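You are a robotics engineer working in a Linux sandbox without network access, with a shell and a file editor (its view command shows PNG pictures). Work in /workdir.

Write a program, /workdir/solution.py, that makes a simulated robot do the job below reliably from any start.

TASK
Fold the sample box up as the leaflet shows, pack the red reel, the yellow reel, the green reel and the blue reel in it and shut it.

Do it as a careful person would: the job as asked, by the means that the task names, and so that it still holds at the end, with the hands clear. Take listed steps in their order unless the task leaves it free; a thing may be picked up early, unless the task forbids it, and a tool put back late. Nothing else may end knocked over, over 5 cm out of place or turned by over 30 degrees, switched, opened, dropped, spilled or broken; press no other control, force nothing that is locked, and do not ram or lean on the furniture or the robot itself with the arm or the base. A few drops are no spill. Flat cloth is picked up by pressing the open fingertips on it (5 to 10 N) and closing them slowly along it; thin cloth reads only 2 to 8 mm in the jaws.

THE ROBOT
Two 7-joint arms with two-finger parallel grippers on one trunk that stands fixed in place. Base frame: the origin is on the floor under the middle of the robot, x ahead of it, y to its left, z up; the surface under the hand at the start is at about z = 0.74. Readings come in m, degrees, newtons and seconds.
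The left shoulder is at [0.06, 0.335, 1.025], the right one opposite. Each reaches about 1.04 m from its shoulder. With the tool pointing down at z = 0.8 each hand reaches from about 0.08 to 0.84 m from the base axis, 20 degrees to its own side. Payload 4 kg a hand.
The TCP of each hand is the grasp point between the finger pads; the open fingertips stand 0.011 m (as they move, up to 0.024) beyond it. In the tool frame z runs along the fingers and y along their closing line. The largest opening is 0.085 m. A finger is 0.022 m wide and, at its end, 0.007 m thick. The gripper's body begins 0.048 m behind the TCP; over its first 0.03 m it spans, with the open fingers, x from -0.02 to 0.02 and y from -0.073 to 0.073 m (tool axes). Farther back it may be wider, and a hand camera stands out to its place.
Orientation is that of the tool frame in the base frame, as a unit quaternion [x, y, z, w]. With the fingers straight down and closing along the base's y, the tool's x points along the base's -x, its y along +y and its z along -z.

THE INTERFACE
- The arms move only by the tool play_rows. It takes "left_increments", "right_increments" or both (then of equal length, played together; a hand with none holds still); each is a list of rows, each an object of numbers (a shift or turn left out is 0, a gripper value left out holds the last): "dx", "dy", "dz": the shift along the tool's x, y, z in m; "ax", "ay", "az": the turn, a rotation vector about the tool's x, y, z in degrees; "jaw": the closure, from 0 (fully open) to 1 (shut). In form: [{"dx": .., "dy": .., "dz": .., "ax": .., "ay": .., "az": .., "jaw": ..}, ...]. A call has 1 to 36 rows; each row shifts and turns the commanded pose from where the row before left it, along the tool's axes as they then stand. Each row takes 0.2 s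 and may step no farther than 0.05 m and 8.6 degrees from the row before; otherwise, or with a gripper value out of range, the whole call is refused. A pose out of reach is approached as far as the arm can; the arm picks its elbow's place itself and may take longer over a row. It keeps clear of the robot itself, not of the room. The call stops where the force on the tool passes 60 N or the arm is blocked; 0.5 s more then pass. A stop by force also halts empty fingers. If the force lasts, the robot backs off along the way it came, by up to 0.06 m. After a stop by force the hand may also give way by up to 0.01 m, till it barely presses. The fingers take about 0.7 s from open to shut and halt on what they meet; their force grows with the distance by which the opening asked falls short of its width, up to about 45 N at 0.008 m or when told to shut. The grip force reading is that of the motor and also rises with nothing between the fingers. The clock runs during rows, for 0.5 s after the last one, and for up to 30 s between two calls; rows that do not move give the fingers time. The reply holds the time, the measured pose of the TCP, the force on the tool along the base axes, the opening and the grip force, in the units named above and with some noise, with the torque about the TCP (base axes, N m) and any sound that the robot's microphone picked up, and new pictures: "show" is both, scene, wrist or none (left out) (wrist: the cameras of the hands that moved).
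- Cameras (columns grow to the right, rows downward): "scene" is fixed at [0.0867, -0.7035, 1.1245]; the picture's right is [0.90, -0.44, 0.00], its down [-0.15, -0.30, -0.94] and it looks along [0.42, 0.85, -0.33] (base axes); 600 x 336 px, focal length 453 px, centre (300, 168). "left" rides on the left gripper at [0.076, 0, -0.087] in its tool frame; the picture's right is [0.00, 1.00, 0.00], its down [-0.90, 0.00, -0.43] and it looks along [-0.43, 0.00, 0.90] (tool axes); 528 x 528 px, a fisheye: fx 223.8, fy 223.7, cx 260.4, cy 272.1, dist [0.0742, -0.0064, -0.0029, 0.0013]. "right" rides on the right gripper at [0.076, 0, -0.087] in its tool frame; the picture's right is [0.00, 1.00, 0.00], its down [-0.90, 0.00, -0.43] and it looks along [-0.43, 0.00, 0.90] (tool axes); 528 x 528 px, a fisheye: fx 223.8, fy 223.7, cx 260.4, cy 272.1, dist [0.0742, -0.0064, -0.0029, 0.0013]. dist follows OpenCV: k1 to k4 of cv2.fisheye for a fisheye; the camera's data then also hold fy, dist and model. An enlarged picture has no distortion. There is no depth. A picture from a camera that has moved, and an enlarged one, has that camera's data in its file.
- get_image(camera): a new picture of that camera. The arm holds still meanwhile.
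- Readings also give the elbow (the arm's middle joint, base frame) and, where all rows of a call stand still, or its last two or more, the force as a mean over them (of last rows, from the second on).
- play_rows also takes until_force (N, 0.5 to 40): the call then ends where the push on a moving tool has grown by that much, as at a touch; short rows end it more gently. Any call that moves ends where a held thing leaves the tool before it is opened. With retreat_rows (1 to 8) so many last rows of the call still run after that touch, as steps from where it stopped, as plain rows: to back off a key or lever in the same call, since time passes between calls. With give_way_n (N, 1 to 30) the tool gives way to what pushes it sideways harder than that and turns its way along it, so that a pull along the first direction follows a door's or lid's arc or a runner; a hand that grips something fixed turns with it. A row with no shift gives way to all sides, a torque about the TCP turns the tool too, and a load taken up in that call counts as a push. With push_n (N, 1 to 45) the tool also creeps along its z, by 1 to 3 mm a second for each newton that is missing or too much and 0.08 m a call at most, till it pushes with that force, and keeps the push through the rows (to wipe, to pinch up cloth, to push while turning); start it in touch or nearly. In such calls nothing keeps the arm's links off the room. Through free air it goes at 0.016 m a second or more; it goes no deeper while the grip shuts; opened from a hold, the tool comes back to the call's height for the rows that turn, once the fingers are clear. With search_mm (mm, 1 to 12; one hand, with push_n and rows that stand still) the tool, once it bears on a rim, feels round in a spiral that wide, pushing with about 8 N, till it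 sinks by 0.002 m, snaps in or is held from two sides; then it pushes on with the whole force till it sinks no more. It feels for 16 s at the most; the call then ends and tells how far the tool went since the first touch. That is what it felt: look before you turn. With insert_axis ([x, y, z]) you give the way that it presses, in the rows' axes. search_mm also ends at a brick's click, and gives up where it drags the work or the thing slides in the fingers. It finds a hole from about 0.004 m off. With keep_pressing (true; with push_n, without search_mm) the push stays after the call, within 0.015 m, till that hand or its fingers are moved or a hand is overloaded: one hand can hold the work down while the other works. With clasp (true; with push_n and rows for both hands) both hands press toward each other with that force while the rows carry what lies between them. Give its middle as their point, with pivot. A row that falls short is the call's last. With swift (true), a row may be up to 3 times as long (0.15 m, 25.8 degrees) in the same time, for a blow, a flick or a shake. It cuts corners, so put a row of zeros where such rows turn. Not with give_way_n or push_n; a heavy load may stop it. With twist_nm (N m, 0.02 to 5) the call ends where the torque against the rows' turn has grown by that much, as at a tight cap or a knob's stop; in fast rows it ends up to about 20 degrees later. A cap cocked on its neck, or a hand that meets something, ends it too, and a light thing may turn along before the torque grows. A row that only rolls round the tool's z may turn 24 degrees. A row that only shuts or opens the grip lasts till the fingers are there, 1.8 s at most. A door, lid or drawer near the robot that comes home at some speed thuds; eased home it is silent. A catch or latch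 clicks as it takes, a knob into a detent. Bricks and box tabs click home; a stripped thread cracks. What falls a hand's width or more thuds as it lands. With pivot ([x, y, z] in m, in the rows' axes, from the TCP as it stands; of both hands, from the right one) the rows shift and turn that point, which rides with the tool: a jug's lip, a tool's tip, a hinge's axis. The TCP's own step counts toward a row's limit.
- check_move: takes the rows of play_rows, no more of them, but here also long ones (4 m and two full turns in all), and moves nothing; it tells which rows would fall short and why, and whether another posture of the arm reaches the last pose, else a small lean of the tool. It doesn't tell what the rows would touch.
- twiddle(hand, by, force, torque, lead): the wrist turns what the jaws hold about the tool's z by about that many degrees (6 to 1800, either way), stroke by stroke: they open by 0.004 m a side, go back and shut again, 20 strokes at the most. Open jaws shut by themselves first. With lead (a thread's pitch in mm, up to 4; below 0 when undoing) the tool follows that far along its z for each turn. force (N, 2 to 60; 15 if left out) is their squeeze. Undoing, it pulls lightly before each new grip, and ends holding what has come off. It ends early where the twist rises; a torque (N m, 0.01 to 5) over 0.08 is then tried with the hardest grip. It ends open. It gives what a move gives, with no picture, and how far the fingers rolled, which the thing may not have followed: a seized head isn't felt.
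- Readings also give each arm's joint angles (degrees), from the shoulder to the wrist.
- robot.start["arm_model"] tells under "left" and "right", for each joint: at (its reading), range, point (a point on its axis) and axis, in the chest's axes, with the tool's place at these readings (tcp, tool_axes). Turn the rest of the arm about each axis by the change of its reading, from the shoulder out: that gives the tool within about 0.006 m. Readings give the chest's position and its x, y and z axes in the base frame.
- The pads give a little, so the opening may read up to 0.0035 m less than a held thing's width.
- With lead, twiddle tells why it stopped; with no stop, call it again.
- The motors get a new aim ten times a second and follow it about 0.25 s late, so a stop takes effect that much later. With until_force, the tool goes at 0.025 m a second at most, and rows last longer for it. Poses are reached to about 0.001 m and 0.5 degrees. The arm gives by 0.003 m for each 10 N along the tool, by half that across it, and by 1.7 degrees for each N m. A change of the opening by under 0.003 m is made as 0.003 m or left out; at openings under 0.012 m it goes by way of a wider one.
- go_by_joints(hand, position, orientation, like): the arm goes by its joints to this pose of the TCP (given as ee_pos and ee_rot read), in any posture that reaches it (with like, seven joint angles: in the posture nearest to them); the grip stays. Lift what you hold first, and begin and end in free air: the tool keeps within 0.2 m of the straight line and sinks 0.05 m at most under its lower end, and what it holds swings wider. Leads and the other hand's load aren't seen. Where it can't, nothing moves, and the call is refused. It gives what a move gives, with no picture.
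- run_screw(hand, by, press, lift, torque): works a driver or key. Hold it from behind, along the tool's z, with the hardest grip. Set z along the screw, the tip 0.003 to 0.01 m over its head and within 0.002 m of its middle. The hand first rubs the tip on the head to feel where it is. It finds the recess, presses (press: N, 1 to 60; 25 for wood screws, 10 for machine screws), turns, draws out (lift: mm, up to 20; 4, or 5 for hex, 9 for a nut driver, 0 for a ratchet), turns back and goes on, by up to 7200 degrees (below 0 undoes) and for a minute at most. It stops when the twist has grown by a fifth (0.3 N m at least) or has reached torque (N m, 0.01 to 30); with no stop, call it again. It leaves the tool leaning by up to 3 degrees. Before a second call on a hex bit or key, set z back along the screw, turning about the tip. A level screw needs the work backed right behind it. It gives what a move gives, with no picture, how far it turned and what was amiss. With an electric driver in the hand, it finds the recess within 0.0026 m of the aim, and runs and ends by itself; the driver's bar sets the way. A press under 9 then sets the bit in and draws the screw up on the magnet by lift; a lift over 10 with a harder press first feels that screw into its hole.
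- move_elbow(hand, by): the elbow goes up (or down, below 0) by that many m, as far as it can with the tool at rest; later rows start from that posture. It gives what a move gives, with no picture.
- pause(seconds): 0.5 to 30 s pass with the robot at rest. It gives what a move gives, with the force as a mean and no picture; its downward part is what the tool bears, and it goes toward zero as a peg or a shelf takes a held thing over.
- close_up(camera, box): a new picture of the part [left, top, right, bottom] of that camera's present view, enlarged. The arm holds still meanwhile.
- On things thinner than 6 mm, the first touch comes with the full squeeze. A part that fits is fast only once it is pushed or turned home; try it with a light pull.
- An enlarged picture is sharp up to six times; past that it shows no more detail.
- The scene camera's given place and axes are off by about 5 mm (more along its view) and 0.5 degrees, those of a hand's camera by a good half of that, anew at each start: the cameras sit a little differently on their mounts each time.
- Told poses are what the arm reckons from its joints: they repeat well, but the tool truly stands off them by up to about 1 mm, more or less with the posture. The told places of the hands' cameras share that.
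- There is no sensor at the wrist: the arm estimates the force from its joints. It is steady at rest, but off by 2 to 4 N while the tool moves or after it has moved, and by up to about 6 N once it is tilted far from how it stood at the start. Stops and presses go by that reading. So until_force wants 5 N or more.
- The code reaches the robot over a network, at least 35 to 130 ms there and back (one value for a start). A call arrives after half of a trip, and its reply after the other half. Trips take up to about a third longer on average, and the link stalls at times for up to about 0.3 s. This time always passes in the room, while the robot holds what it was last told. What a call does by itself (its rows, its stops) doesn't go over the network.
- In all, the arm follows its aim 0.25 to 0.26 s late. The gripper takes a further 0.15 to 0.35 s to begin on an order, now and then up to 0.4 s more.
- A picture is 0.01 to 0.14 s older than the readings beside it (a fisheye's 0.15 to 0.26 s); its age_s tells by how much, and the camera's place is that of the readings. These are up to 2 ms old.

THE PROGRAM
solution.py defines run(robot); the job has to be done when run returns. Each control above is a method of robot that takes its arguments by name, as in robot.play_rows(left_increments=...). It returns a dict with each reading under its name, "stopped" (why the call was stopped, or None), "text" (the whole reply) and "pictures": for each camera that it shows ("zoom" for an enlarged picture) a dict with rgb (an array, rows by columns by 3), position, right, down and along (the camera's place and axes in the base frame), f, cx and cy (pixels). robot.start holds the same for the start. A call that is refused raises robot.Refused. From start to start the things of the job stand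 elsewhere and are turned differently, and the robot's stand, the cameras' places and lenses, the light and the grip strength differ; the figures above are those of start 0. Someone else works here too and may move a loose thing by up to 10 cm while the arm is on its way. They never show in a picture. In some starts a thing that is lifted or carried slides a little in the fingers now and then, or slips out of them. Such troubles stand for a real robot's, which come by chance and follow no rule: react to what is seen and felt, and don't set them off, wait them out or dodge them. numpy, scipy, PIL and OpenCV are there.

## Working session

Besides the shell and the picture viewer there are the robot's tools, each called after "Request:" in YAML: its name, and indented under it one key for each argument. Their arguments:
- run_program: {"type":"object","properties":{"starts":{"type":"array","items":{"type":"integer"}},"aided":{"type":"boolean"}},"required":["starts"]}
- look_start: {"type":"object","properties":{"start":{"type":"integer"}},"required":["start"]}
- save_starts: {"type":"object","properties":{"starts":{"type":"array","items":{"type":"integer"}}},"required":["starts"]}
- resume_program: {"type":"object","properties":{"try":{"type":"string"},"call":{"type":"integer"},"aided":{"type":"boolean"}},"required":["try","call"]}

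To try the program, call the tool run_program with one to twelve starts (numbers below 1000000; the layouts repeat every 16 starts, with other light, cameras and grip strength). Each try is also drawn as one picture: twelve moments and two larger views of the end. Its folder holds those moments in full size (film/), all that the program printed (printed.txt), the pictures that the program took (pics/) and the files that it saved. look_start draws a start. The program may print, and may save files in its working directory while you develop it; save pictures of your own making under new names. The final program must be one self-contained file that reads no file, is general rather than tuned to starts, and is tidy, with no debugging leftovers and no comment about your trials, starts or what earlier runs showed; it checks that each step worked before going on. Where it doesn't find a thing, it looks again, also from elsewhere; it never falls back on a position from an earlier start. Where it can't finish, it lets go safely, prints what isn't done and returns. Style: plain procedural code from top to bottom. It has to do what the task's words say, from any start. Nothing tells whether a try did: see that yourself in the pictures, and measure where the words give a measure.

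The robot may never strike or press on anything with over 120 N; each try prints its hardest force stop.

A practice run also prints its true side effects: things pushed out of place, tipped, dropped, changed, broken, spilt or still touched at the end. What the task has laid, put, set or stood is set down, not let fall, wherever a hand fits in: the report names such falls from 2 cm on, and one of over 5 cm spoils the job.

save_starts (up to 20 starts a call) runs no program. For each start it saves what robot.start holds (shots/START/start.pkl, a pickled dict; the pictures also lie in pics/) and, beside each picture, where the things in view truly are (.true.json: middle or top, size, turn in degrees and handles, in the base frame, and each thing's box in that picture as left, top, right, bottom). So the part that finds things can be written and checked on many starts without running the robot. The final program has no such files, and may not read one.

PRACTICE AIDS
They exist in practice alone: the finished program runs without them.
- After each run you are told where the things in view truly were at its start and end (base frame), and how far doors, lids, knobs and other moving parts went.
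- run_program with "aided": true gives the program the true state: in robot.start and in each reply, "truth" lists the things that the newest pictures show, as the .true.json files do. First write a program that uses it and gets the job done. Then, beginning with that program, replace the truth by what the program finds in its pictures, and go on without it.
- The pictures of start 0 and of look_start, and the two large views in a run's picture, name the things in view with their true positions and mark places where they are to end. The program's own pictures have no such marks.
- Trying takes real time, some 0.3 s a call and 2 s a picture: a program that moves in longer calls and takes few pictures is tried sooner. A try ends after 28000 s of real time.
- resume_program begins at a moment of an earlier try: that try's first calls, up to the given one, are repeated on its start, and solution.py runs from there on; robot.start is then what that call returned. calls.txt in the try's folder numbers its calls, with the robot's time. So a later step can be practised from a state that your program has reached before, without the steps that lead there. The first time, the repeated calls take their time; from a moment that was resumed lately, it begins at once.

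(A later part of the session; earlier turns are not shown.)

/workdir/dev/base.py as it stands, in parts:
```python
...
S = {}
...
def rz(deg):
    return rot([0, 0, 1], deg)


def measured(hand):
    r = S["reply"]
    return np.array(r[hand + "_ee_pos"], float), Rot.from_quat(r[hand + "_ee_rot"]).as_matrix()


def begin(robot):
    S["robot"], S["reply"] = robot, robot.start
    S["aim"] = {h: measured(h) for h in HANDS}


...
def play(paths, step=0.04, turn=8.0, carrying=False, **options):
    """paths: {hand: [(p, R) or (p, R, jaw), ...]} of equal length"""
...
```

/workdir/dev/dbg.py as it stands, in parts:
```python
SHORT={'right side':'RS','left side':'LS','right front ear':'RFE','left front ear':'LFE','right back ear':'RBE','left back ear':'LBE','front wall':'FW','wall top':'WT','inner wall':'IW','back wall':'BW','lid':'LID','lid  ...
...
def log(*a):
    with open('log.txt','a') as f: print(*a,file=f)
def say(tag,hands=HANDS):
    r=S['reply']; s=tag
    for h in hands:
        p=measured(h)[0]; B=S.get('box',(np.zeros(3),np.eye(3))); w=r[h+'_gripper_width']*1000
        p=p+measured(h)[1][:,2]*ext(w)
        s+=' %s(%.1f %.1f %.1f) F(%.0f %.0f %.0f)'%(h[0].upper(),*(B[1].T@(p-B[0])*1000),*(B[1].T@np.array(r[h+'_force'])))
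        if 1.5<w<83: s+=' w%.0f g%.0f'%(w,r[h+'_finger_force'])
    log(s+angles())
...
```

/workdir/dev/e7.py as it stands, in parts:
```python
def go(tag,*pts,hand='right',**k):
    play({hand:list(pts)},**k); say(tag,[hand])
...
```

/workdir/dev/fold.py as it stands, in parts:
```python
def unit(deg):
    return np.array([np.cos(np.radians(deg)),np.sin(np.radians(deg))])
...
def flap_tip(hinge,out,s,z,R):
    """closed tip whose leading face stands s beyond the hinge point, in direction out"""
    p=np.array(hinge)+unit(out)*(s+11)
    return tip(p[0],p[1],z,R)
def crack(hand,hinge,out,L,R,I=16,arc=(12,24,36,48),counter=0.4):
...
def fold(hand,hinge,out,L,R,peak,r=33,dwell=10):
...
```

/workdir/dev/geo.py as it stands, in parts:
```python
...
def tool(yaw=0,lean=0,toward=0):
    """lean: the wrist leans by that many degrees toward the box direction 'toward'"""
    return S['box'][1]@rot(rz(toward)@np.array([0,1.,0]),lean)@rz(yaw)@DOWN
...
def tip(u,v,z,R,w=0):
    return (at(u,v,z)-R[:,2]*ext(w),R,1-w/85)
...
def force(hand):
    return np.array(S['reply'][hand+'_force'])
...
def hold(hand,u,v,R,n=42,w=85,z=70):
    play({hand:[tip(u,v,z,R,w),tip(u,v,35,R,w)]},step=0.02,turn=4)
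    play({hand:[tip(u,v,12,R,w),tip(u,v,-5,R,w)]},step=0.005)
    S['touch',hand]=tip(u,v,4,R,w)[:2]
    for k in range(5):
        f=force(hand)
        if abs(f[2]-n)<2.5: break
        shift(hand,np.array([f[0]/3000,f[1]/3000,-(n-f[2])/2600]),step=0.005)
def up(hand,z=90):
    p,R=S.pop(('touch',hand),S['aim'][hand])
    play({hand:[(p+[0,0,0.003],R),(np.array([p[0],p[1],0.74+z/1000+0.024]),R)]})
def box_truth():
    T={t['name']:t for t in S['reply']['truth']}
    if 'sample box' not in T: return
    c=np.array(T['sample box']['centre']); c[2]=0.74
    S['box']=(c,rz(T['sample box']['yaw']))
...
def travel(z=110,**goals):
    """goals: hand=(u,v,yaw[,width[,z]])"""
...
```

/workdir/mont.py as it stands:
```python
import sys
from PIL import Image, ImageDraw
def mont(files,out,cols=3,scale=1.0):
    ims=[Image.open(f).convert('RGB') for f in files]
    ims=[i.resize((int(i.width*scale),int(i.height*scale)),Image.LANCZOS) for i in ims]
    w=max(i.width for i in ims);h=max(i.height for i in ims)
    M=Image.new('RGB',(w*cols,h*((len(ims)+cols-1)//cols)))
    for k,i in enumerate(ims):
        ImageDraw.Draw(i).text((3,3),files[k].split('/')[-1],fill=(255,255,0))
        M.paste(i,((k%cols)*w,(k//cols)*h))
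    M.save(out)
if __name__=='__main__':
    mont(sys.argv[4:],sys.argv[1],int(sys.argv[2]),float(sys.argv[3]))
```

Request:
resume_program:
  try: "037_start7"
  call: 90
  aided: true

```text
start 7: the program ran to its end; ended at 408 s after 59 calls; force stops 1, the hardest at 65 N; side effects: none; picture: runs/040_start7/film.png
truly, at the start (base frame, m): sample box middle [0.371, 0.014, 0.741], turned -8.0 degrees; red reel middle [0.618, 0.178, 0.751], turned 93.0 degrees; sample box inside top [0.372, 0.016, 0.743], turned -8.0 degrees; yellow reel middle [0.621, 0.096, 0.751], turned -72.0 degrees; green reel middle [0.604, -0.005, 0.751], turned 173.0 degrees; blue reel middle [0.554, -0.167, 0.751], turned -87.0 degrees; sample box right lid wing middle [0.502, 0.227, 0.741], turned to 0.0 degrees (shut 90.0, open 0.0); sample box right back ear middle [0.497, 0.113, 0.741], turned to 0.0 degrees (shut 90.0, open 0.0); sample box lid middle [0.402, 0.238, 0.741], turned to 0.0 degrees (shut 90.0, open 0.0); sample box back wall middle [0.387, 0.129, 0.741], turned to -0.0 degrees (shut 90.0, open 0.0); sample box lid flap middle [0.417, 0.343, 0.741], turned to 0.0 degrees (shut 90.0, open 0.0); sample box right side middle [0.481, -0.001, 0.741], turned to 0.0 degrees (shut 90.0, open 0.0); sample box left lid wing middle [0.303, 0.255, 0.741], turned to 0.0 degrees (shut 90.0, open 0.0); sample box left back ear middle [0.278, 0.143, 0.741], turned to 0.0 degrees (shut 90.0, open 0.0); sample box right front ear middle [0.465, -0.118, 0.741], turned to -0.0 degrees (shut 90.0, open 0.0); alcohol bottle middle [0.325, -0.345, 0.783], turned -90.0 degrees
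truly, at the end (base frame, m): sample box middle [0.359, -0.087, 0.741], turned -10.0 degrees; red reel middle [0.618, 0.178, 0.751], turned 93.0 degrees; sample box inside top [0.359, -0.085, 0.743], turned -10.0 degrees; yellow reel middle [0.621, 0.096, 0.751], turned -72.0 degrees; green reel middle [0.604, -0.005, 0.751], turned 173.0 degrees; blue reel middle [0.554, -0.167, 0.751], turned -87.0 degrees; sample box wall top middle [0.344, -0.174, 0.789], turned to 91.7 degrees (shut 90.0, open 0.0); sample box inner wall middle [0.345, -0.17, 0.766], turned to 87.4 degrees (shut 90.0, open 0.0); sample box front wall middle [0.343, -0.177, 0.766], turned to 89.4 degrees (shut 90.0, open 0.0); sample box right side middle [0.444, -0.102, 0.766], turned to 90.7 degrees (shut 90.0, open 0.0); sample box left side middle [0.274, -0.072, 0.766], turned to 90.6 degrees (shut 90.0, open 0.0); sample box left front ear middle [0.288, -0.164, 0.765], turned to 89.6 degrees (shut 90.0, open 0.0); sample box right front ear middle [0.4, -0.184, 0.765], turned to 89.6 degrees (shut 90.0, open 0.0); sample box left back ear middle [0.315, 0.009, 0.765], turned to 93.0 degrees (shut 90.0, open 0.0); sample box right back ear middle [0.433, -0.008, 0.765], turned to 85.7 degrees (shut 90.0, open 0.0); sample box lid flap middle [0.411, 0.214, 0.793], turned to 93.5 degrees (shut 90.0, open 0.0)
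truly, parts that move: sample box right lid wing turns from 90 (shut) to 0 (open) degrees: 0 at the start, 0 to 158.9 on the way, 94.8 at the end; sample box right back ear turns from 90 (shut) to 0 (open) degrees: 0 at the start, 0 to 86.4 on the way, 85.7 at the end; sample box lid turns from 90 (shut) to 0 (open) degrees: 0 at the start, -0.1 to 14.6 on the way, 14.6 at the end; sample box back wall turns from 90 (shut) to 0 (open) degrees: -0 at the start, -0.2 to 1.6 on the way, 1.6 at the end; sample box lid flap turns from 90 (shut) to 0 (open) degrees: 0 at the start, 0 to 157.3 on the way, 93.5 at the end; sample box right side turns from 90 (shut) to 0 (open) degrees: 0 at the start, 0 to 90.7 on the way, 90.7 at the end; sample box left lid wing turns from 90 (shut) to 0 (open) degrees: 0 at the start, 0 to 158.3 on the way, 94.5 at the end; sample box left back ear turns from 90 (shut) to 0 (open) degrees: 0 at the start, 0 to 93.6 on the way, 93 at the end
```

```bash
cd /workdir; ./lg
```

```text
drag R(0.2 -160.3 99.9) F(-1 -1 -0) RS=91 RFE=90 LFE=90 RBE=86 LBE=93 FW=89 WT=92 IW=87 box(0.36, -0.088, 0.742, -9.0, 0)
   #t279 ['stopped in row 9 (left hand): the force on the tool passed its limit at 65 N (the readings are from after the stop); the commanded pose is now the measured one']
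hold L(-56.3 205.7 1.8) F(-5 2 42) LS=91
crack I16 L(-56.2 205.6 1.7) F(-10 0 44) R(112.0 204.2 23.3) F(0 0 2) RW=4
 rel
fold160 R(67.3 204.0 14.0) F(2 -1 6) RW=157
 rel RW=95
   #t306 ['stopped in row 3 (left hand): the held thing left the tool; the commanded pose is now the measured one']
hold R(56.8 204.7 1.5) F(-1 -3 40)
crack I16 L(-123.2 207.4 24.1) F(-20 -0 8) R(57.6 203.4 1.3) F(5 -3 37) LW=38 box(0.359, -0.086, 0.742, -10.0, 0)
 rel LW=14
fold160 L(-64.3 205.5 13.6) F(-1 2 9) LW=158
 rel LW=95
   #t339 ['stopped in row 3 (right hand): the held thing left the tool; the commanded pose is now the measured one']
CALL 348.6
hold R(0.2 215.2 3.4) F(-2 -3 40)
crack I16 L(0.4 351.0 29.0) F(-2 16 11) R(0.5 215.2 3.2) F(-2 -9 44) LF=48
 rel LF=28
fold168 L(1.4 296.7 13.8) F(-1 12 14) LF=157
 rel LF=94
CALL 380.3
hold R(-0.0 -19.3 2.0) F(-2 -3 29)
touch L(-0.4 324.9 -0.1) F(-2 6 4)
arc10 L(-0.7 321.1 38.3) F(-2 4 1) LID=6
arc30 L(-0.8 294.7 110.0) F(-1 3 1) LID=15
arc60 L(-1.0 213.3 181.5) F(-1 1 2)
arc90 L(-1.1 104.2 205.6) F(-1 2 2) BW=2
arc93 L(-1.6 92.7 205.0) F(-1 1 1)
rel L(-0.5 325.5 199.8) F(-2 0 1)
end L(-0.5 325.5 199.8) F(-1 -1 2) R(-0.1 -20.1 111.9) F(-1 1 1)
```

```bash
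cd /workdir; cat > dev/x.py <<'EOF'

def run(robot):
    begin(robot); S['box']=(np.array([0.359,-0.087,0.74]),rz(-10))
    travel(110,left=(0,345,270),right=(0,-20,-270,85)); box_truth()
    hold('right',0,-20,tool(-270),25); say('hold',['right'])
    L=174.4
    T=lambda s,z: flap_tip((0,139.7),90,s,z,tool(270))
    P=lambda a,dz=12,I=2: T((L-I)*unit(a)[0]+1.5*unit(a)[1],(L-I)*unit(a)[1]+1-dz)
    go('touch',T(L+6,60),T(L+6,25),P(15,20,0),hand='left')
    for a in (20,25,30,40,50,60):
        go('arc%d'%a,P(a),hand='left')
    go('rel',T(L*0.5+40,140),T(L+20,140),hand='left')
    robot.pause(seconds=5); say('wait',[])
    robot.close_up(camera='scene',box=[150,100,370,260])
    go('again',T(L+20,60),P(20),P(30),P(40),P(50),P(60),P(70),P(80),P(88),hand='left')
    go('rel',T(60,160),T(L+20,160),hand='left')
    robot.pause(seconds=5); say('wait',[])
    robot.close_up(camera='scene',box=[150,100,370,260])
EOF
./mk base dbg geo fold e7 x; tail -1 runs/040_start7/calls.txt
```

```text
149 407.9 s play_rows
```

Request:
resume_program:
  try: "040_start7"
  call: 149
  aided: true

```text
start 7: the program ran to its end; ended at 438 s after 18 calls; force stops 1, the hardest at 65 N; side effects: sample box is still touched; picture: runs/041_start7/film.png
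truly, at the start (base frame, m): sample box middle [0.371, 0.014, 0.741], turned -8.0 degrees; red reel middle [0.618, 0.178, 0.751], turned 93.0 degrees; sample box inside top [0.372, 0.016, 0.743], turned -8.0 degrees; yellow reel middle [0.621, 0.096, 0.751], turned -72.0 degrees; green reel middle [0.604, -0.005, 0.751], turned 173.0 degrees; blue reel middle [0.554, -0.167, 0.751], turned -87.0 degrees; sample box right lid wing middle [0.502, 0.227, 0.741], turned to 0.0 degrees (shut 90.0, open 0.0); sample box right back ear middle [0.497, 0.113, 0.741], turned to 0.0 degrees (shut 90.0, open 0.0); sample box lid middle [0.402, 0.238, 0.741], turned to 0.0 degrees (shut 90.0, open 0.0); sample box back wall middle [0.387, 0.129, 0.741], turned to -0.0 degrees (shut 90.0, open 0.0); sample box lid flap middle [0.417, 0.343, 0.741], turned to 0.0 degrees (shut 90.0, open 0.0); sample box right side middle [0.481, -0.001, 0.741], turned to 0.0 degrees (shut 90.0, open 0.0); sample box left lid wing middle [0.303, 0.255, 0.741], turned to 0.0 degrees (shut 90.0, open 0.0); sample box left back ear middle [0.278, 0.143, 0.741], turned to 0.0 degrees (shut 90.0, open 0.0); sample box right front ear middle [0.465, -0.118, 0.741], turned to -0.0 degrees (shut 90.0, open 0.0); alcohol bottle middle [0.325, -0.345, 0.783], turned -90.0 degrees
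truly, at the end (base frame, m): sample box middle [0.359, -0.087, 0.741], turned -10.0 degrees; red reel middle [0.618, 0.178, 0.751], turned 93.0 degrees; sample box inside top [0.36, -0.085, 0.743], turned -10.0 degrees; yellow reel middle [0.621, 0.096, 0.751], turned -72.0 degrees; green reel middle [0.604, -0.005, 0.751], turned 173.0 degrees; blue reel middle [0.554, -0.167, 0.751], turned -87.0 degrees; sample box inner wall middle [0.345, -0.17, 0.766], turned to 87.4 degrees (shut 90.0, open 0.0); sample box front wall middle [0.344, -0.177, 0.766], turned to 89.4 degrees (shut 90.0, open 0.0); sample box wall top middle [0.344, -0.174, 0.789], turned to 91.7 degrees (shut 90.0, open 0.0); sample box left side middle [0.275, -0.072, 0.766], turned to 90.6 degrees (shut 90.0, open 0.0); sample box right side middle [0.444, -0.102, 0.766], turned to 90.7 degrees (shut 90.0, open 0.0); sample box left front ear middle [0.288, -0.164, 0.765], turned to 89.6 degrees (shut 90.0, open 0.0); sample box right front ear middle [0.4, -0.184, 0.765], turned to 89.6 degrees (shut 90.0, open 0.0); sample box left back ear middle [0.316, 0.009, 0.765], turned to 93.0 degrees (shut 90.0, open 0.0); sample box lid flap middle [0.411, 0.209, 0.808], turned to 94.1 degrees (shut 90.0, open 0.0); sample box right back ear middle [0.433, -0.008, 0.765], turned to 85.7 degrees (shut 90.0, open 0.0)
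truly, parts that move: sample box right lid wing turns from 90 (shut) to 0 (open) degrees: 0 at the start, 0 to 158.9 on the way, 94.8 at the end; sample box right back ear turns from 90 (shut) to 0 (open) degrees: 0 at the start, 0 to 86.4 on the way, 85.7 at the end; sample box lid turns from 90 (shut) to 0 (open) degrees: 0 at the start, -0.1 to 41.5 on the way, 41.5 at the end; sample box back wall turns from 90 (shut) to 0 (open) degrees: -0 at the start, -0.2 to 2.6 on the way, 2.6 at the end; sample box lid flap turns from 90 (shut) to 0 (open) degrees: 0 at the start, 0 to 157.3 on the way, 94.1 at the end; sample box right side turns from 90 (shut) to 0 (open) degrees: 0 at the start, 0 to 90.7 on the way, 90.7 at the end; sample box left lid wing turns from 90 (shut) to 0 (open) degrees: 0 at the start, 0 to 158.3 on the way, 94.5 at the end; sample box left back ear turns from 90 (shut) to 0 (open) degrees: 0 at the start, 0 to 93.6 on the way, 93 at the end
```

```bash
cd /workdir; ./lg; python mont.py pics/m.png 2 1 runs/041_start7/pics/*.png
```

```text
hold R(-0.2 -19.7 2.4) F(-0 -1 24) RS=91 LS=91 RFE=90 LFE=90 RBE=86 LBE=93 FW=89 WT=92 IW=87 LF=94 box(0.359, -0.087, 0.741, -10.0, 0)
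touch L(-0.7 321.7 26.0) F(0 6 3) LID=9
arc20 L(-0.7 316.0 47.5) F(-0 6 2) LID=17
arc25 L(-0.8 310.6 61.3) F(-1 7 3) LID=22
arc30 L(-0.3 303.5 75.2) F(-2 7 3) LID=27
arc40 L(-0.6 284.2 99.6) F(0 4 1) LID=31
arc50 L(-0.2 263.2 120.8) F(-0 3 2) LID=36
arc60 L(-0.1 238.2 138.2) F(-1 4 2) LID=42 RW=95
rel L(-0.1 345.0 139.8) F(0 1 2)
wait
again L(-0.1 157.7 160.2) F(0 1 3) BW=3
rel L(-0.0 344.3 159.4) F(1 1 1)
wait
```

View /workdir/pics/m.png

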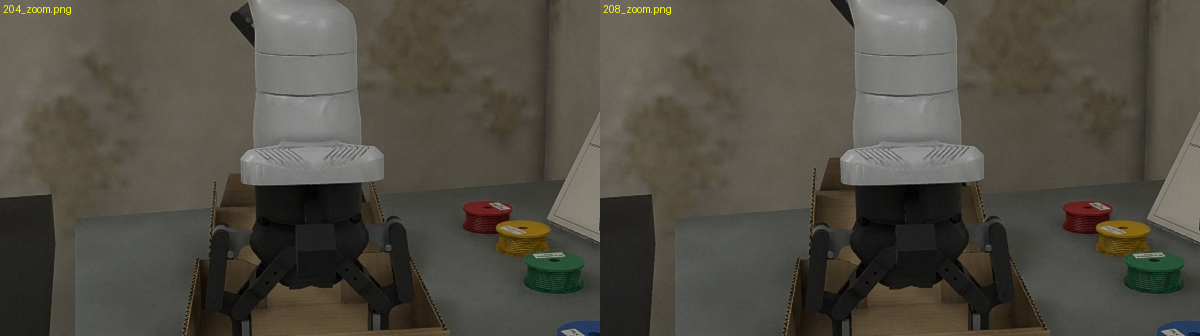

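```bash
cd /workdir; cat > dev/x.py <<'EOF'

def names(r): log([(SHORT.get(t['name'][11:],t['name']),t.get('now')) for t in r['truth']])
def run(robot):
    begin(robot); S['box']=(np.array([0.359,-0.087,0.74]),rz(-10))
    names(robot.start)
    names(robot.get_image(camera='left'))
    names(robot.get_image(camera='right'))
    names(robot.get_image(camera='scene'))
    names(robot.pause(seconds=0.5))
    names(robot.close_up(camera='left',box=[150,150,400,400]))
    names(robot.pause(seconds=0.5))
EOF
./mk base dbg geo fold e7 x; tail -1 runs/041_start7/calls.txt
```

```text
167 437.8 s close_up
```

Request:
resume_program:
  try: "041_start7"
  call: 167
  aided: true

```text
start 7: the program ran to its end; ended at 440 s after 6 calls; force stops 0; side effects: sample box is still touched; picture: runs/042_start7/film.png
truly, at the start (base frame, m): sample box middle [0.371, 0.014, 0.741], turned -8.0 degrees; red reel middle [0.618, 0.178, 0.751], turned 93.0 degrees; sample box inside top [0.372, 0.016, 0.743], turned -8.0 degrees; yellow reel middle [0.621, 0.096, 0.751], turned -72.0 degrees; green reel middle [0.604, -0.005, 0.751], turned 173.0 degrees; blue reel middle [0.554, -0.167, 0.751], turned -87.0 degrees; sample box right lid wing middle [0.502, 0.227, 0.741], turned to 0.0 degrees (shut 90.0, open 0.0); sample box right back ear middle [0.497, 0.113, 0.741], turned to 0.0 degrees (shut 90.0, open 0.0); sample box lid middle [0.402, 0.238, 0.741], turned to 0.0 degrees (shut 90.0, open 0.0); sample box back wall middle [0.387, 0.129, 0.741], turned to -0.0 degrees (shut 90.0, open 0.0); sample box lid flap middle [0.417, 0.343, 0.741], turned to 0.0 degrees (shut 90.0, open 0.0); sample box right side middle [0.481, -0.001, 0.741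], turned to 0.0 degrees (shut 90.0, open 0.0); sample box left lid wing middle [0.303, 0.255, 0.741], turned to 0.0 degrees (shut 90.0, open 0.0); sample box left back ear middle [0.278, 0.143, 0.741], turned to 0.0 degrees (shut 90.0, open 0.0); sample box right front ear middle [0.465, -0.118, 0.741], turned to -0.0 degrees (shut 90.0, open 0.0); alcohol bottle middle [0.325, -0.345, 0.783], turned -90.0 degrees
truly, at the end (base frame, m): sample box middle [0.36, -0.087, 0.741], turned -10.0 degrees; red reel middle [0.618, 0.178, 0.751], turned 93.0 degrees; sample box inside top [0.36, -0.085, 0.743], turned -10.0 degrees; yellow reel middle [0.621, 0.096, 0.751], turned -72.0 degrees; green reel middle [0.604, -0.005, 0.751], turned 173.0 degrees; blue reel middle [0.554, -0.167, 0.751], turned -87.0 degrees; sample box inner wall middle [0.345, -0.17, 0.766], turned to 87.4 degrees (shut 90.0, open 0.0); sample box front wall middle [0.344, -0.177, 0.766], turned to 89.4 degrees (shut 90.0, open 0.0); sample box wall top middle [0.344, -0.174, 0.789], turned to 91.7 degrees (shut 90.0, open 0.0); sample box left side middle [0.275, -0.072, 0.766], turned to 90.6 degrees (shut 90.0, open 0.0); sample box right side middle [0.444, -0.102, 0.766], turned to 90.7 degrees (shut 90.0, open 0.0); sample box left back ear middle [0.316, 0.009, 0.765], turned to 93.0 degrees (shut 90.0, open 0.0); sample box lid flap middle [0.411, 0.209, 0.808], turned to 94.1 degrees (shut 90.0, open 0.0); sample box right back ear middle [0.434, -0.008, 0.765], turned to 85.7 degrees (shut 90.0, open 0.0); sample box back wall middle [0.38, 0.027, 0.743], turned to 2.6 degrees (shut 90.0, open 0.0); sample box lid middle [0.398, 0.133, 0.767], turned to 12.8 degrees (shut 90.0,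 open 0.0)
truly, parts that move: sample box right lid wing turns from 90 (shut) to 0 (open) degrees: 0 at the start, 0 to 94.8 on the way, 94.8 at the end; sample box right back ear turns from 90 (shut) to 0 (open) degrees: 0 at the start, 0 to 85.7 on the way, 85.7 at the end; sample box lid turns from 90 (shut) to 0 (open) degrees: 0 at the start, 0 to 41.5 on the way, 12.8 at the end; sample box back wall turns from 90 (shut) to 0 (open) degrees: -0 at the start, -0 to 2.6 on the way, 2.6 at the end; sample box lid flap turns from 90 (shut) to 0 (open) degrees: 0 at the start, 0 to 94.1 on the way, 94.1 at the end; sample box right side turns from 90 (shut) to 0 (open) degrees: 0 at the start, 0 to 90.7 on the way, 90.7 at the end; sample box left lid wing turns from 90 (shut) to 0 (open) degrees: 0 at the start, 0 to 94.5 on the way, 94.5 at the end; sample box left back ear turns from 90 (shut) to 0 (open) degrees: 0 at the start, 0 to 93 on the way, 93 at the end
```

```bash
cd /workdir; ./lg; python mont.py pics/m.png 4 0.8 runs/042_start7/pics/*.png
```

```text
[('sample box', None), ('red reel', None), ('sample box inside', None), ('yellow reel', None), ('green reel', None), ('blue reel', None), ('IW', 87.4), ('FW', 89.4), ('WT', 91.7), ('LS', 90.6), ('RS', 90.7), ('LBE', 93.0), ('LF', 94.1), ('RBE', 85.7), ('BW', 2.6), ('LID', 12.8)]
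[('sample box', None), ('red reel', None), ('sample box inside', None), ('yellow reel', None), ('green reel', None), ('blue reel', None), ('IW', 87.4), ('FW', 89.4), ('WT', 91.7), ('LS', 90.6), ('RS', 90.7), ('LBE', 93.0), ('LF', 94.1), ('RBE', 85.7), ('BW', 2.6), ('LID', 12.8)]
[('sample box', None), ('red reel', None), ('sample box inside', None), ('yellow reel', None), ('green reel', None), ('blue reel', None), ('IW', 87.4), ('FW', 89.4), ('WT', 91.7), ('LS', 90.6), ('RS', 90.7), ('LBE', 93.0), ('LF', 94.1), ('RBE', 85.7), ('BW', 2.6), ('LID', 12.8)]
[('sample box', None), ('red reel', None), ('sample box inside', None), ('yellow reel', None), ('green reel', None), ('blue reel', None), ('IW', 87.4), ('FW', 89.4), ('WT', 91.7), ('LS', 90.6), ('RS', 90.7), ('LBE', 93.0), ('LF', 94.1), ('RBE', 85.7), ('BW', 2.6), ('LID', 12.8)]
[('sample box', None), ('red reel', None), ('sample box inside', None), ('yellow reel', None), ('green reel', None), ('blue reel', None), ('IW', 87.4), ('FW', 89.4), ('WT', 91.7), ('LS', 90.6), ('RS', 90.7), ('LBE', 93.0), ('LF', 94.1), ('RBE', 85.7), ('BW', 2.6), ('LID', 12.8)]
[('sample box', None), ('red reel', None), ('sample box inside', None), ('yellow reel', None), ('green reel', None), ('blue reel', None), ('IW', 87.4), ('FW', 89.4), ('WT', 91.7), ('LS', 90.6), ('RS', 90.7), ('LBE', 93.0), ('LF', 94.1), ('RBE', 85.7), ('BW', 2.6), ('LID', 12.8)]
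[('sample box', None), ('red reel', None), ('sample box inside', None), ('yellow reel', None), ('green reel', None), ('blue reel', None), ('IW', 87.4), ('FW', 89.4), ('WT', 91.7), ('LS', 90.6), ('RS', 90.7), ('LBE', 93.0), ('LF', 94.1), ('RBE', 85.7), ('BW', 2.6), ('LID', 12.8)]
```

View /workdir/pics/m.png

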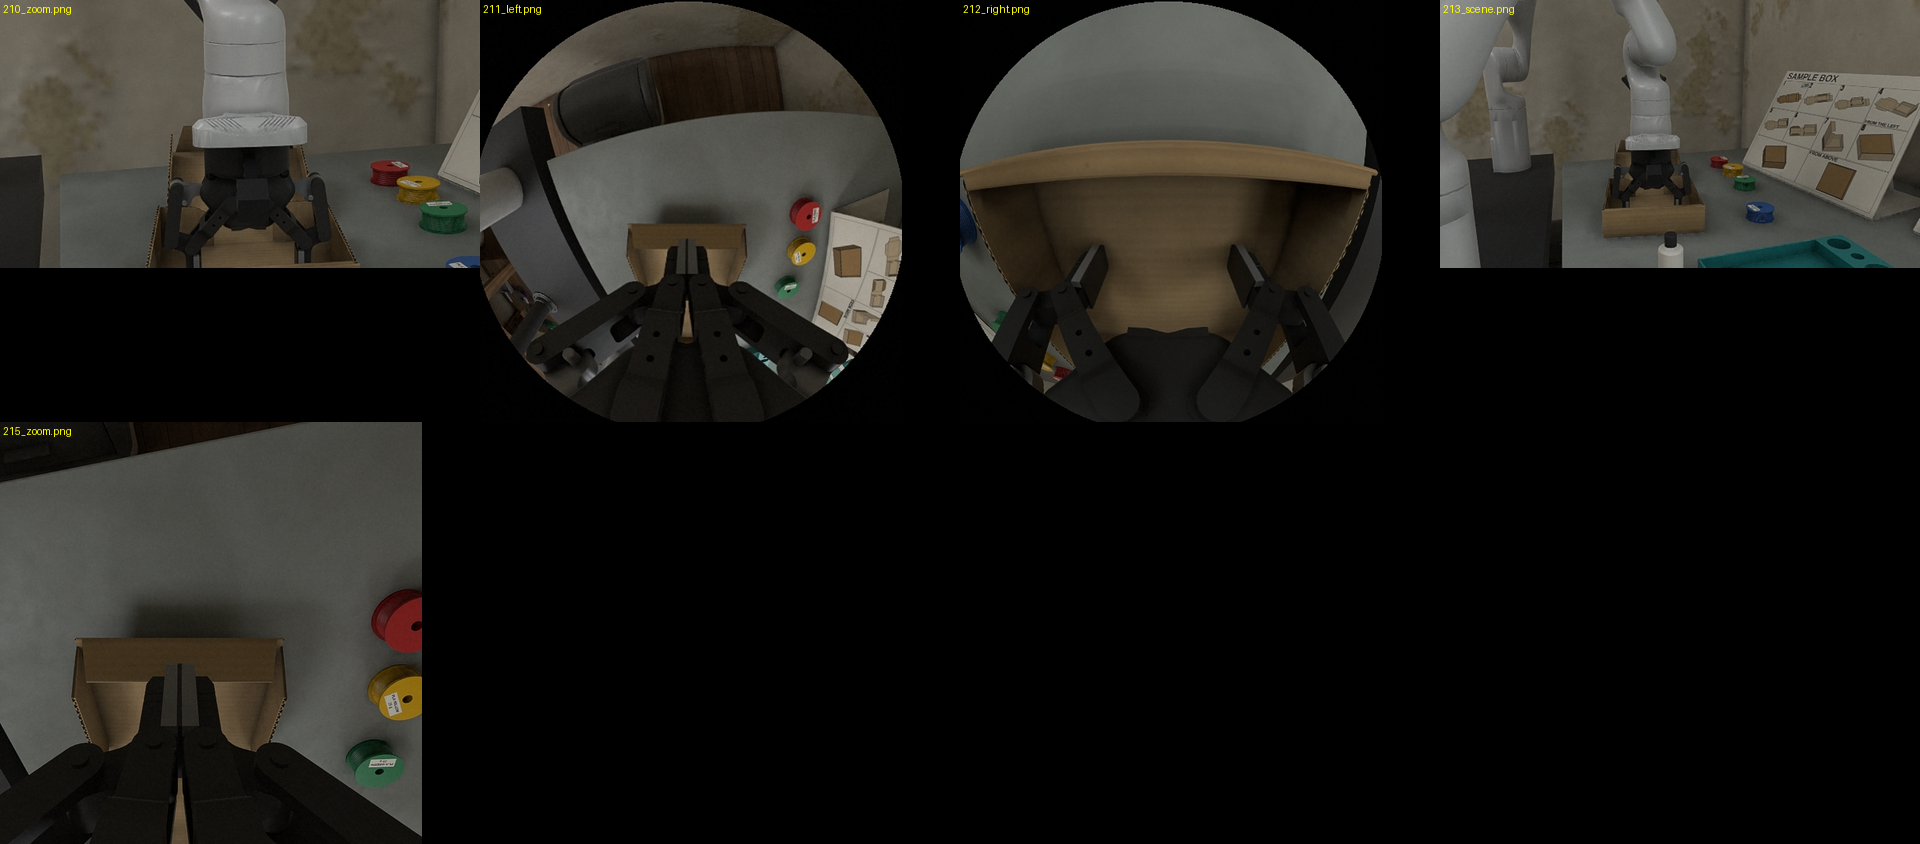

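```bash
cd /workdir
cat > dev/x.py <<'EOF'

def trace(h,tag):
    log(tag,np.round(force(h),1),'d',np.round((measured(h)[0]-S['aim'][h][0])*1000,1),S['reply'][h+'_joint angles'],S['reply'][h+'_elbow'])
def run(robot):
    begin(robot); S['box']=(np.array([0.360,-0.088,0.74]),rz(-9))
    trace('left','start')
    travel(110,left=(-55,205,0,85),right=(60,20,-180)); trace('left','travel')
    travel(110,right=(145,205,-180)); trace('left','travel')
    for z in (70,50,35,25,18,12,6,0,-5,-10):
        play({'left':[tip(-55,205,z,tool(0),85)]},step=0.005); trace('left','z%d'%z)
    robot.pause(seconds=2); trace('left','p')
    log(S['reply']['text'])
EOF
./mk base dbg geo fold e7 x
```

```text
(no output)
```

Request:
resume_program:
  try: "040_start7"
  call: 92
  aided: true

```text
start 7: the program ran to its end; ended at 289 s after 13 calls; force stops 0; side effects: sample box lid is still touched; picture: runs/043_start7/film.png
truly, at the start (base frame, m): sample box middle [0.371, 0.014, 0.741], turned -8.0 degrees; red reel middle [0.618, 0.178, 0.751], turned 93.0 degrees; sample box inside top [0.372, 0.016, 0.743], turned -8.0 degrees; yellow reel middle [0.621, 0.096, 0.751], turned -72.0 degrees; green reel middle [0.604, -0.005, 0.751], turned 173.0 degrees; blue reel middle [0.554, -0.167, 0.751], turned -87.0 degrees; sample box right lid wing middle [0.502, 0.227, 0.741], turned to 0.0 degrees (shut 90.0, open 0.0); sample box right back ear middle [0.497, 0.113, 0.741], turned to 0.0 degrees (shut 90.0, open 0.0); sample box lid middle [0.402, 0.238, 0.741], turned to 0.0 degrees (shut 90.0, open 0.0); sample box back wall middle [0.387, 0.129, 0.741], turned to -0.0 degrees (shut 90.0, open 0.0); sample box lid flap middle [0.417, 0.343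, 0.741], turned to 0.0 degrees (shut 90.0, open 0.0); sample box right side middle [0.481, -0.001, 0.741], turned to 0.0 degrees (shut 90.0, open 0.0); sample box left lid wing middle [0.303, 0.255, 0.741], turned to 0.0 degrees (shut 90.0, open 0.0); sample box left back ear middle [0.278, 0.143, 0.741], turned to 0.0 degrees (shut 90.0, open 0.0); sample box right front ear middle [0.465, -0.118, 0.741], turned to -0.0 degrees (shut 90.0, open 0.0); alcohol bottle middle [0.325, -0.345, 0.783], turned -90.0 degrees
truly, at the end (base frame, m): sample box middle [0.36, -0.088, 0.742], turned -9.0 degrees; red reel middle [0.618, 0.178, 0.751], turned 93.0 degrees; sample box inside top [0.361, -0.086, 0.743], turned -9.0 degrees; yellow reel middle [0.621, 0.096, 0.751], turned -72.0 degrees; green reel middle [0.604, -0.005, 0.751], turned 173.0 degrees; blue reel middle [0.554, -0.167, 0.751], turned -87.0 degrees; sample box left lid wing middle [0.297, 0.155, 0.742], turned to 0.4 degrees (shut 90.0, open 0.0); sample box lid middle [0.396, 0.136, 0.741], turned to 0.1 degrees (shut 90.0, open 0.0); sample box back wall middle [0.379, 0.027, 0.741], turned to -0.1 degrees (shut 90.0, open 0.0); sample box left back ear middle [0.316, 0.007, 0.765], turned to 93.1 degrees (shut 90.0, open 0.0); sample box lid flap middle [0.413, 0.24, 0.741], turned to 0.1 degrees (shut 90.0, open 0.0); sample box right lid wing middle [0.496, 0.123, 0.742], turned to 0.1 degrees (shut 90.0, open 0.0); sample box right back ear middle [0.433, -0.008, 0.765], turned to 85.8 degrees (shut 90.0, open 0.0); sample box left side middle [0.275, -0.074, 0.766], turned to 90.6 degrees (shut 90.0, open 0.0); sample box right side middle [0.445, -0.101, 0.766], turned to 90.7 degrees (shut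 90.0, open 0.0); sample box left front ear middle [0.29, -0.166, 0.765], turned to 89.6 degrees (shut 90.0, open 0.0)
truly, parts that move: sample box right lid wing turns from 90 (shut) to 0 (open) degrees: 0 at the start, 0 to 0.1 on the way, 0.1 at the end; sample box right back ear turns from 90 (shut) to 0 (open) degrees: 0 at the start, 0 to 86.4 on the way, 85.8 at the end; sample box lid turns from 90 (shut) to 0 (open) degrees: 0 at the start, 0 to 0.1 on the way, 0.1 at the end; sample box back wall turns from 90 (shut) to 0 (open) degrees: -0 at the start, -0.1 to 0.6 on the way, -0.1 at the end; sample box lid flap turns from 90 (shut) to 0 (open) degrees: 0 at the start, 0 to 0.1 on the way, 0.1 at the end; sample box right side turns from 90 (shut) to 0 (open) degrees: 0 at the start, 0 to 90.7 on the way, 90.7 at the end; sample box left lid wing turns from 90 (shut) to 0 (open) degrees: 0 at the start, 0 to 0.4 on the way, 0.4 at the end; sample box left back ear turns from 90 (shut) to 0 (open) degrees: 0 at the start, 0 to 93.6 on the way, 93.1 at the end
```

```bash
cd /workdir; ./lg | cut -c1-250
```

```text
start [0.  0.7 2.5] d [0. 0. 0.] [67.5, 45.7, 70.5, 120.4, -73.6, 74.5, -39.2] [0.185, 0.0519, 1.3141]
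travel [ 0.5 -0.1  1.6] d [0.4 0.  0. ] [51.0, 21.5, 18.9, 121.1, -11.0, 38.9, 164.1] [0.163, 0.212, 1.4159]
travel [ 0.4 -0.1  2.3] d [0.4 0.  0. ] [51.1, 21.5, 18.9, 121.1, -10.9, 38.9, 164.0] [0.1621, 0.2118, 1.416]
z70 [-0.7  0.6  1.8] d [-0.   0.4 -0. ] [41.2, 26.3, 6.4, 123.4, -5.7, 30.5, 158.3] [0.2041, 0.211, 1.402]
z50 [-0.7  1.5  1.8] d [-0.2  0.4 -0.3] [38.7, 29.3, 3.0, 124.3, -3.4, 26.5, 155.9] [0.2239, 0.2051, 1.3922]
z35 [-0.1  0.2  3.4] d [0.2 0.7 0.2] [38.2, 31.5, 2.5, 124.9, -3.4, 23.6, 155.9] [0.2359, 0.1981, 1.3839]
z25 [0.4 0.6 3.8] d [-0.2  0.4 -0.2] [38.0, 33.0, 2.2, 125.3, -3.4, 21.7, 155.8] [0.244, 0.193, 1.377]
z18 [-0.1  1.   1.9] d [-0.4  0.6  0.5] [37.9, 34.0, 2.0, 125.5, -3.3, 20.5, 155.8] [0.2489, 0.19, 1.3729]
z12 [0.  1.1 3.4] d [0.2 0.5 0.2] [37.7, 35.0, 1.8, 125.6, -3.3, 19.4, 155.7] [0.2542, 0.1871, 1.3689]
z6 [-0.2  1.7  3.8] d [0.2 0.4 0.4] [37.6, 36.0, 1.6, 125.8, -3.2, 18.3, 155.7] [0.2591, 0.1841, 1.365]
z0 [-0.9  2.1  9.4] d [0.1 0.3 2.5] [37.6, 36.6, 1.6, 125.8, -3.1, 17.6, 155.5] [0.262, 0.1809, 1.363]
z-5 [-2.5  3.5 19.8] d [-0.   0.3  7.2] [37.6, 36.6, 1.6, 125.9, -3.0, 17.5, 155.3] [0.2622, 0.1811, 1.362]
z-10 [-4.1  4.8 31.9] d [-0.   0.2 12. ] [37.7, 36.6, 1.6, 125.9, -2.8, 17.4, 155.2] [0.2622, 0.1811, 1.362]
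p [-4.1  4.8 31.9] d [-0.   0.2 12. ] [37.7, 36.6, 1.6, 125.9, -2.8, 17.4, 155.2] [0.2622, 0.1811, 1.362]
t: 286.3
left_ee_pos: [0.3377, 0.1233, 0.753]
left_ee_rot: [0.078, 0.997, 0.001, 0.002]
left_force: [-4.1, 4.8, 31.9]
left_moment: [0.01, 0.07, 0.13]
left_gripper_width: 0.0858
left_finger_force: 1.3
left_joint angles: [37.7, 36.6, 1.6, 125.9, -2.8, 17.4, 155.2]
left_elbow: [0.2622, 0.1811, 1.362]
right_ee_pos: [0.5358, 0.0904, 0.8749]
right_ee_rot: [0.997, -0.081, -0.003, -0.001]
right_force: [-2.0, -0.7, 0.8]
right_moment: [0.15, -0.37, 0.07]
right_gripper_width: 0.0
right_finger_force: 35.9
right_joint angles: [39.0, 53.2, -5.5, 54.3, 4.3, 72.8, -52.9]
right_elbow: [0.325, -0.1221, 1.277]
left joints allow a turn about the tool's z of: [90.0, -360.0]
chest position: [-0.0005, -0.0, 1.0251]
chest axes: [[1.0, 0.0, 0.0004], [0.0, 1.0, 0.0001], [-0.0004, -0.0001, 1.0]]
```

```bash
cd /workdir; grep -E " (348.6|380.3) " runs/040_start7/calls.txt; cat > dev/e8.py <<'EOF'

def go(tag,*pts,hand='right',**k):
    play({hand:list(pts)},**k); say(tag,[hand])
def lid_flap(pf):
    hold('right',0,205,tool(-270,14,270),42); say('hold',['right'])
    crack('left',(0,312.6),90,42.4,tool(270),16)
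    fold('left',(0,312.6),90,42.4,tool(270),pf,r=30)
    up('right',100)
def back_wall():
    travel(100,left=(0,340,270),right=(0,-30,-90,85)); box_truth()
    hold('right',0,-30,tool(-90,22,270),25); say('hold',['right'])
    L=222.6
    T=lambda s,z: flap_tip((0,91.5),90,s,z,tool(270))
    go('touch',T(L+6,60),T(L+6,10),T(L+6,0),T(L-4,0),hand='left')
    go('lift',*[T((L-3.5)*c+1.5*s,(L-3.5)*s) for c,s in map(unit,(3,6,10,15,20,25,28,28,28,28))],hand='left')
    go('rel',*[T((L-3)*c+1.5*s,(L-3)*s) for c,s in map(unit,(22,16,10))],T(L+8,30),T(L+8,6),hand='left')
    P=lambda a: T((L-4)*unit(a)[0]+1.5*unit(a)[1],L*unit(a)[1]-np.interp(a,[9,60],[28,14]))
    for arc in ((9,15,20,25,30),(35,40,45,50,55,60),(70,80,90),(94,)):
        go('arc%d'%arc[-1],*map(P,arc),hand='left')
    S['robot'].pause(seconds=8)
    go('rel',*map(P,(85,75,65,55,45,40)),T(L,130),T(L,200),hand='left')
    up('right',100); say('end'); S['robot'].get_image(camera='scene')
    log('CALL',S['reply']['t'])
def shut():
    travel(100,right=(0,-150,-90,0))
    L=222.6; R=tool(270)
    T=lambda s,z: flap_tip((0,91.5),90,s,z,R)
    P=lambda a: T((L-4)*unit(a)[0]+1.5*unit(a)[1],L*unit(a)[1]-20)
    go('guard',tip(0,-106,100,tool(-90,20,270)),tip(0,-106,25,tool(-90,20,270)))
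    go('arc',*map(P,(45,55,65,75,85,92)),hand='left')
    for a in (75,60,45,30,20,15,10,5,0,-2):
        c,s=unit(a); r=np.interp(a,[0,75],[158,150])
        go('lid%d'%a,T(-r*c+1.5*s,49.7+r*s+1.5*c),hand='left')
    S['robot'].pause(seconds=10); say('dwell',['left'])
    S['robot'].close_up(camera='scene',box=[150,100,370,260])
    go('rel',*[T(-158,z) for z in (52,56,62,70,80,100,150)],hand='left')
    S['robot'].pause(seconds=5); say('end',[])
    S['robot'].close_up(camera='scene',box=[150,100,370,260])
def run(robot):
    begin(robot); S['box']=(np.array([0.359,-0.086,0.74]),rz(-10)); box_truth(); lid_flap(170); back_wall(); shut()
EOF
./mk base dbg geo fold e8
```

```text
123 348.6 s play_rows
136 380.3 s play_rows
```

Request:
resume_program:
  try: "040_start7"
  call: 123
  aided: true

```text
start 7: the program ran to its end; ended at 450 s after 45 calls; force stops 1, the hardest at 65 N; side effects: none; picture: runs/044_start7/film.png
truly, at the start (base frame, m): sample box middle [0.371, 0.014, 0.741], turned -8.0 degrees; red reel middle [0.618, 0.178, 0.751], turned 93.0 degrees; sample box inside top [0.372, 0.016, 0.743], turned -8.0 degrees; yellow reel middle [0.621, 0.096, 0.751], turned -72.0 degrees; green reel middle [0.604, -0.005, 0.751], turned 173.0 degrees; blue reel middle [0.554, -0.167, 0.751], turned -87.0 degrees; sample box right lid wing middle [0.502, 0.227, 0.741], turned to 0.0 degrees (shut 90.0, open 0.0); sample box right back ear middle [0.497, 0.113, 0.741], turned to 0.0 degrees (shut 90.0, open 0.0); sample box lid middle [0.402, 0.238, 0.741], turned to 0.0 degrees (shut 90.0, open 0.0); sample box back wall middle [0.387, 0.129, 0.741], turned to -0.0 degrees (shut 90.0, open 0.0); sample box lid flap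 middle [0.417, 0.343, 0.741], turned to 0.0 degrees (shut 90.0, open 0.0); sample box right side middle [0.481, -0.001, 0.741], turned to 0.0 degrees (shut 90.0, open 0.0); sample box left lid wing middle [0.303, 0.255, 0.741], turned to 0.0 degrees (shut 90.0, open 0.0); sample box left back ear middle [0.278, 0.143, 0.741], turned to 0.0 degrees (shut 90.0, open 0.0); sample box right front ear middle [0.465, -0.118, 0.741], turned to -0.0 degrees (shut 90.0, open 0.0); alcohol bottle middle [0.325, -0.345, 0.783], turned -90.0 degrees
truly, at the end (base frame, m): sample box middle [0.359, -0.087, 0.741], turned -10.0 degrees; red reel middle [0.618, 0.178, 0.751], turned 93.0 degrees; sample box inside top [0.359, -0.086, 0.743], turned -10.0 degrees; yellow reel middle [0.621, 0.096, 0.751], turned -72.0 degrees; green reel middle [0.604, -0.005, 0.751], turned 173.0 degrees; blue reel middle [0.554, -0.167, 0.751], turned -87.0 degrees; sample box wall top middle [0.344, -0.175, 0.789], turned to 91.8 degrees (shut 90.0, open 0.0); sample box front wall middle [0.343, -0.178, 0.766], turned to 89.4 degrees (shut 90.0, open 0.0); sample box inner wall middle [0.345, -0.171, 0.766], turned to 87.3 degrees (shut 90.0, open 0.0); sample box left front ear middle [0.288, -0.165, 0.765], turned to 89.6 degrees (shut 90.0, open 0.0); sample box right front ear middle [0.4, -0.184, 0.765], turned to 89.6 degrees (shut 90.0, open 0.0); sample box left side middle [0.274, -0.073, 0.766], turned to 90.6 degrees (shut 90.0, open 0.0); alcohol bottle middle [0.325, -0.345, 0.783], turned -90.0 degrees; sample box right side middle [0.444, -0.102, 0.766], turned to 90.7 degrees (shut 90.0, open 0.0); grease pot middle [0.26, -0.379, 0.763], turned -90.0 degrees; sample box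 left back ear middle [0.315, 0.008, 0.765], turned to 93.0 degrees (shut 90.0, open 0.0)
truly, parts that move: sample box right lid wing turns from 90 (shut) to 0 (open) degrees: 0 at the start, 0 to 158.9 on the way, 94.8 at the end; sample box right back ear turns from 90 (shut) to 0 (open) degrees: 0 at the start, 0 to 86.4 on the way, 85.7 at the end; sample box lid turns from 90 (shut) to 0 (open) degrees: 0 at the start, -0.1 to 16.4 on the way, 0 at the end; sample box back wall turns from 90 (shut) to 0 (open) degrees: -0 at the start, -0.2 to 0.6 on the way, -0 at the end; sample box lid flap turns from 90 (shut) to 0 (open) degrees: 0 at the start, 0 to 170.4 on the way, 102.2 at the end; sample box right side turns from 90 (shut) to 0 (open) degrees: 0 at the start, 0 to 90.7 on the way, 90.7 at the end; sample box left lid wing turns from 90 (shut) to 0 (open) degrees: 0 at the start, 0 to 158.3 on the way, 94.5 at the end; sample box left back ear turns from 90 (shut) to 0 (open) degrees: 0 at the start, 0 to 93.6 on the way, 93 at the end
```

```bash
cd /workdir; ./lg | cut -c1-250; python mont.py pics/m.png 3 1 runs/044_start7/pics/*.png
```

```text
hold R(0.1 205.6 4.6) F(-2 -3 40) RS=91 LS=91 RBE=86 LBE=93 IW=87 RW=95 LW=95 box(0.359, -0.086, 0.742, -10.0, 0)
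crack I16 L(-1.1 351.4 28.7) F(-4 19 14) R(0.2 205.7 4.4) F(-2 -11 42) LF=46
 rel LF=19
fold170 L(-1.1 293.5 7.8) F(0 2 4) LF=170
 rel LF=102
hold R(-1.4 -29.8 6.0) F(-1 -0 24) RFE=90 LFE=90 FW=89 WT=92
touch L(-0.9 324.6 -0.1) F(-3 10 9)
lift L(-1.3 298.1 101.3) F(-0 6 1) LID=16
rel L(-1.5 332.6 4.8) F(0 1 2) LID=0
arc30 L(-0.5 292.1 88.2) F(0 1 1)
arc60 L(-0.4 212.4 178.5) F(0 2 2)
arc90 L(-0.8 103.7 207.7) F(-0 3 1)
arc94 L(-0.2 88.0 208.2) F(-1 2 2)
rel L(-0.1 324.7 199.3) F(-0 3 2)
end L(-0.1 324.5 199.1) F(-0 2 1) R(-2.6 -30.8 115.1) F(1 0 -1)
CALL 416.6
guard R(-2.1 -106.2 25.9) F(0 0 -0)
arc L(-0.2 96.6 201.8) F(-1 3 2)
lid75 L(-0.5 64.8 194.0) F(1 1 2)
lid60 L(0.2 29.0 181.2) F(-2 3 2)
lid45 L(-0.4 -4.8 158.3) F(-0 3 2)
lid30 L(0.1 -30.6 127.9) F(-2 2 1)
lid20 L(0.6 -43.0 104.9) F(-1 4 5)
lid15 L(2.4 -47.3 97.7) F(-2 8 12)
lid10 L(2.3 -48.0 81.5) F(-0 11 8)
lid5 L(3.7 -51.1 71.3) F(-1 13 13)
lid0 L(4.9 -54.5 65.5) F(-3 15 27)
lid-2 L(5.1 -55.5 63.6) F(-4 15 31)
dwell L(5.1 -55.5 63.6) F(-4 15 31)
rel L(0.4 -52.2 148.1) F(-1 6 -1)
end
```

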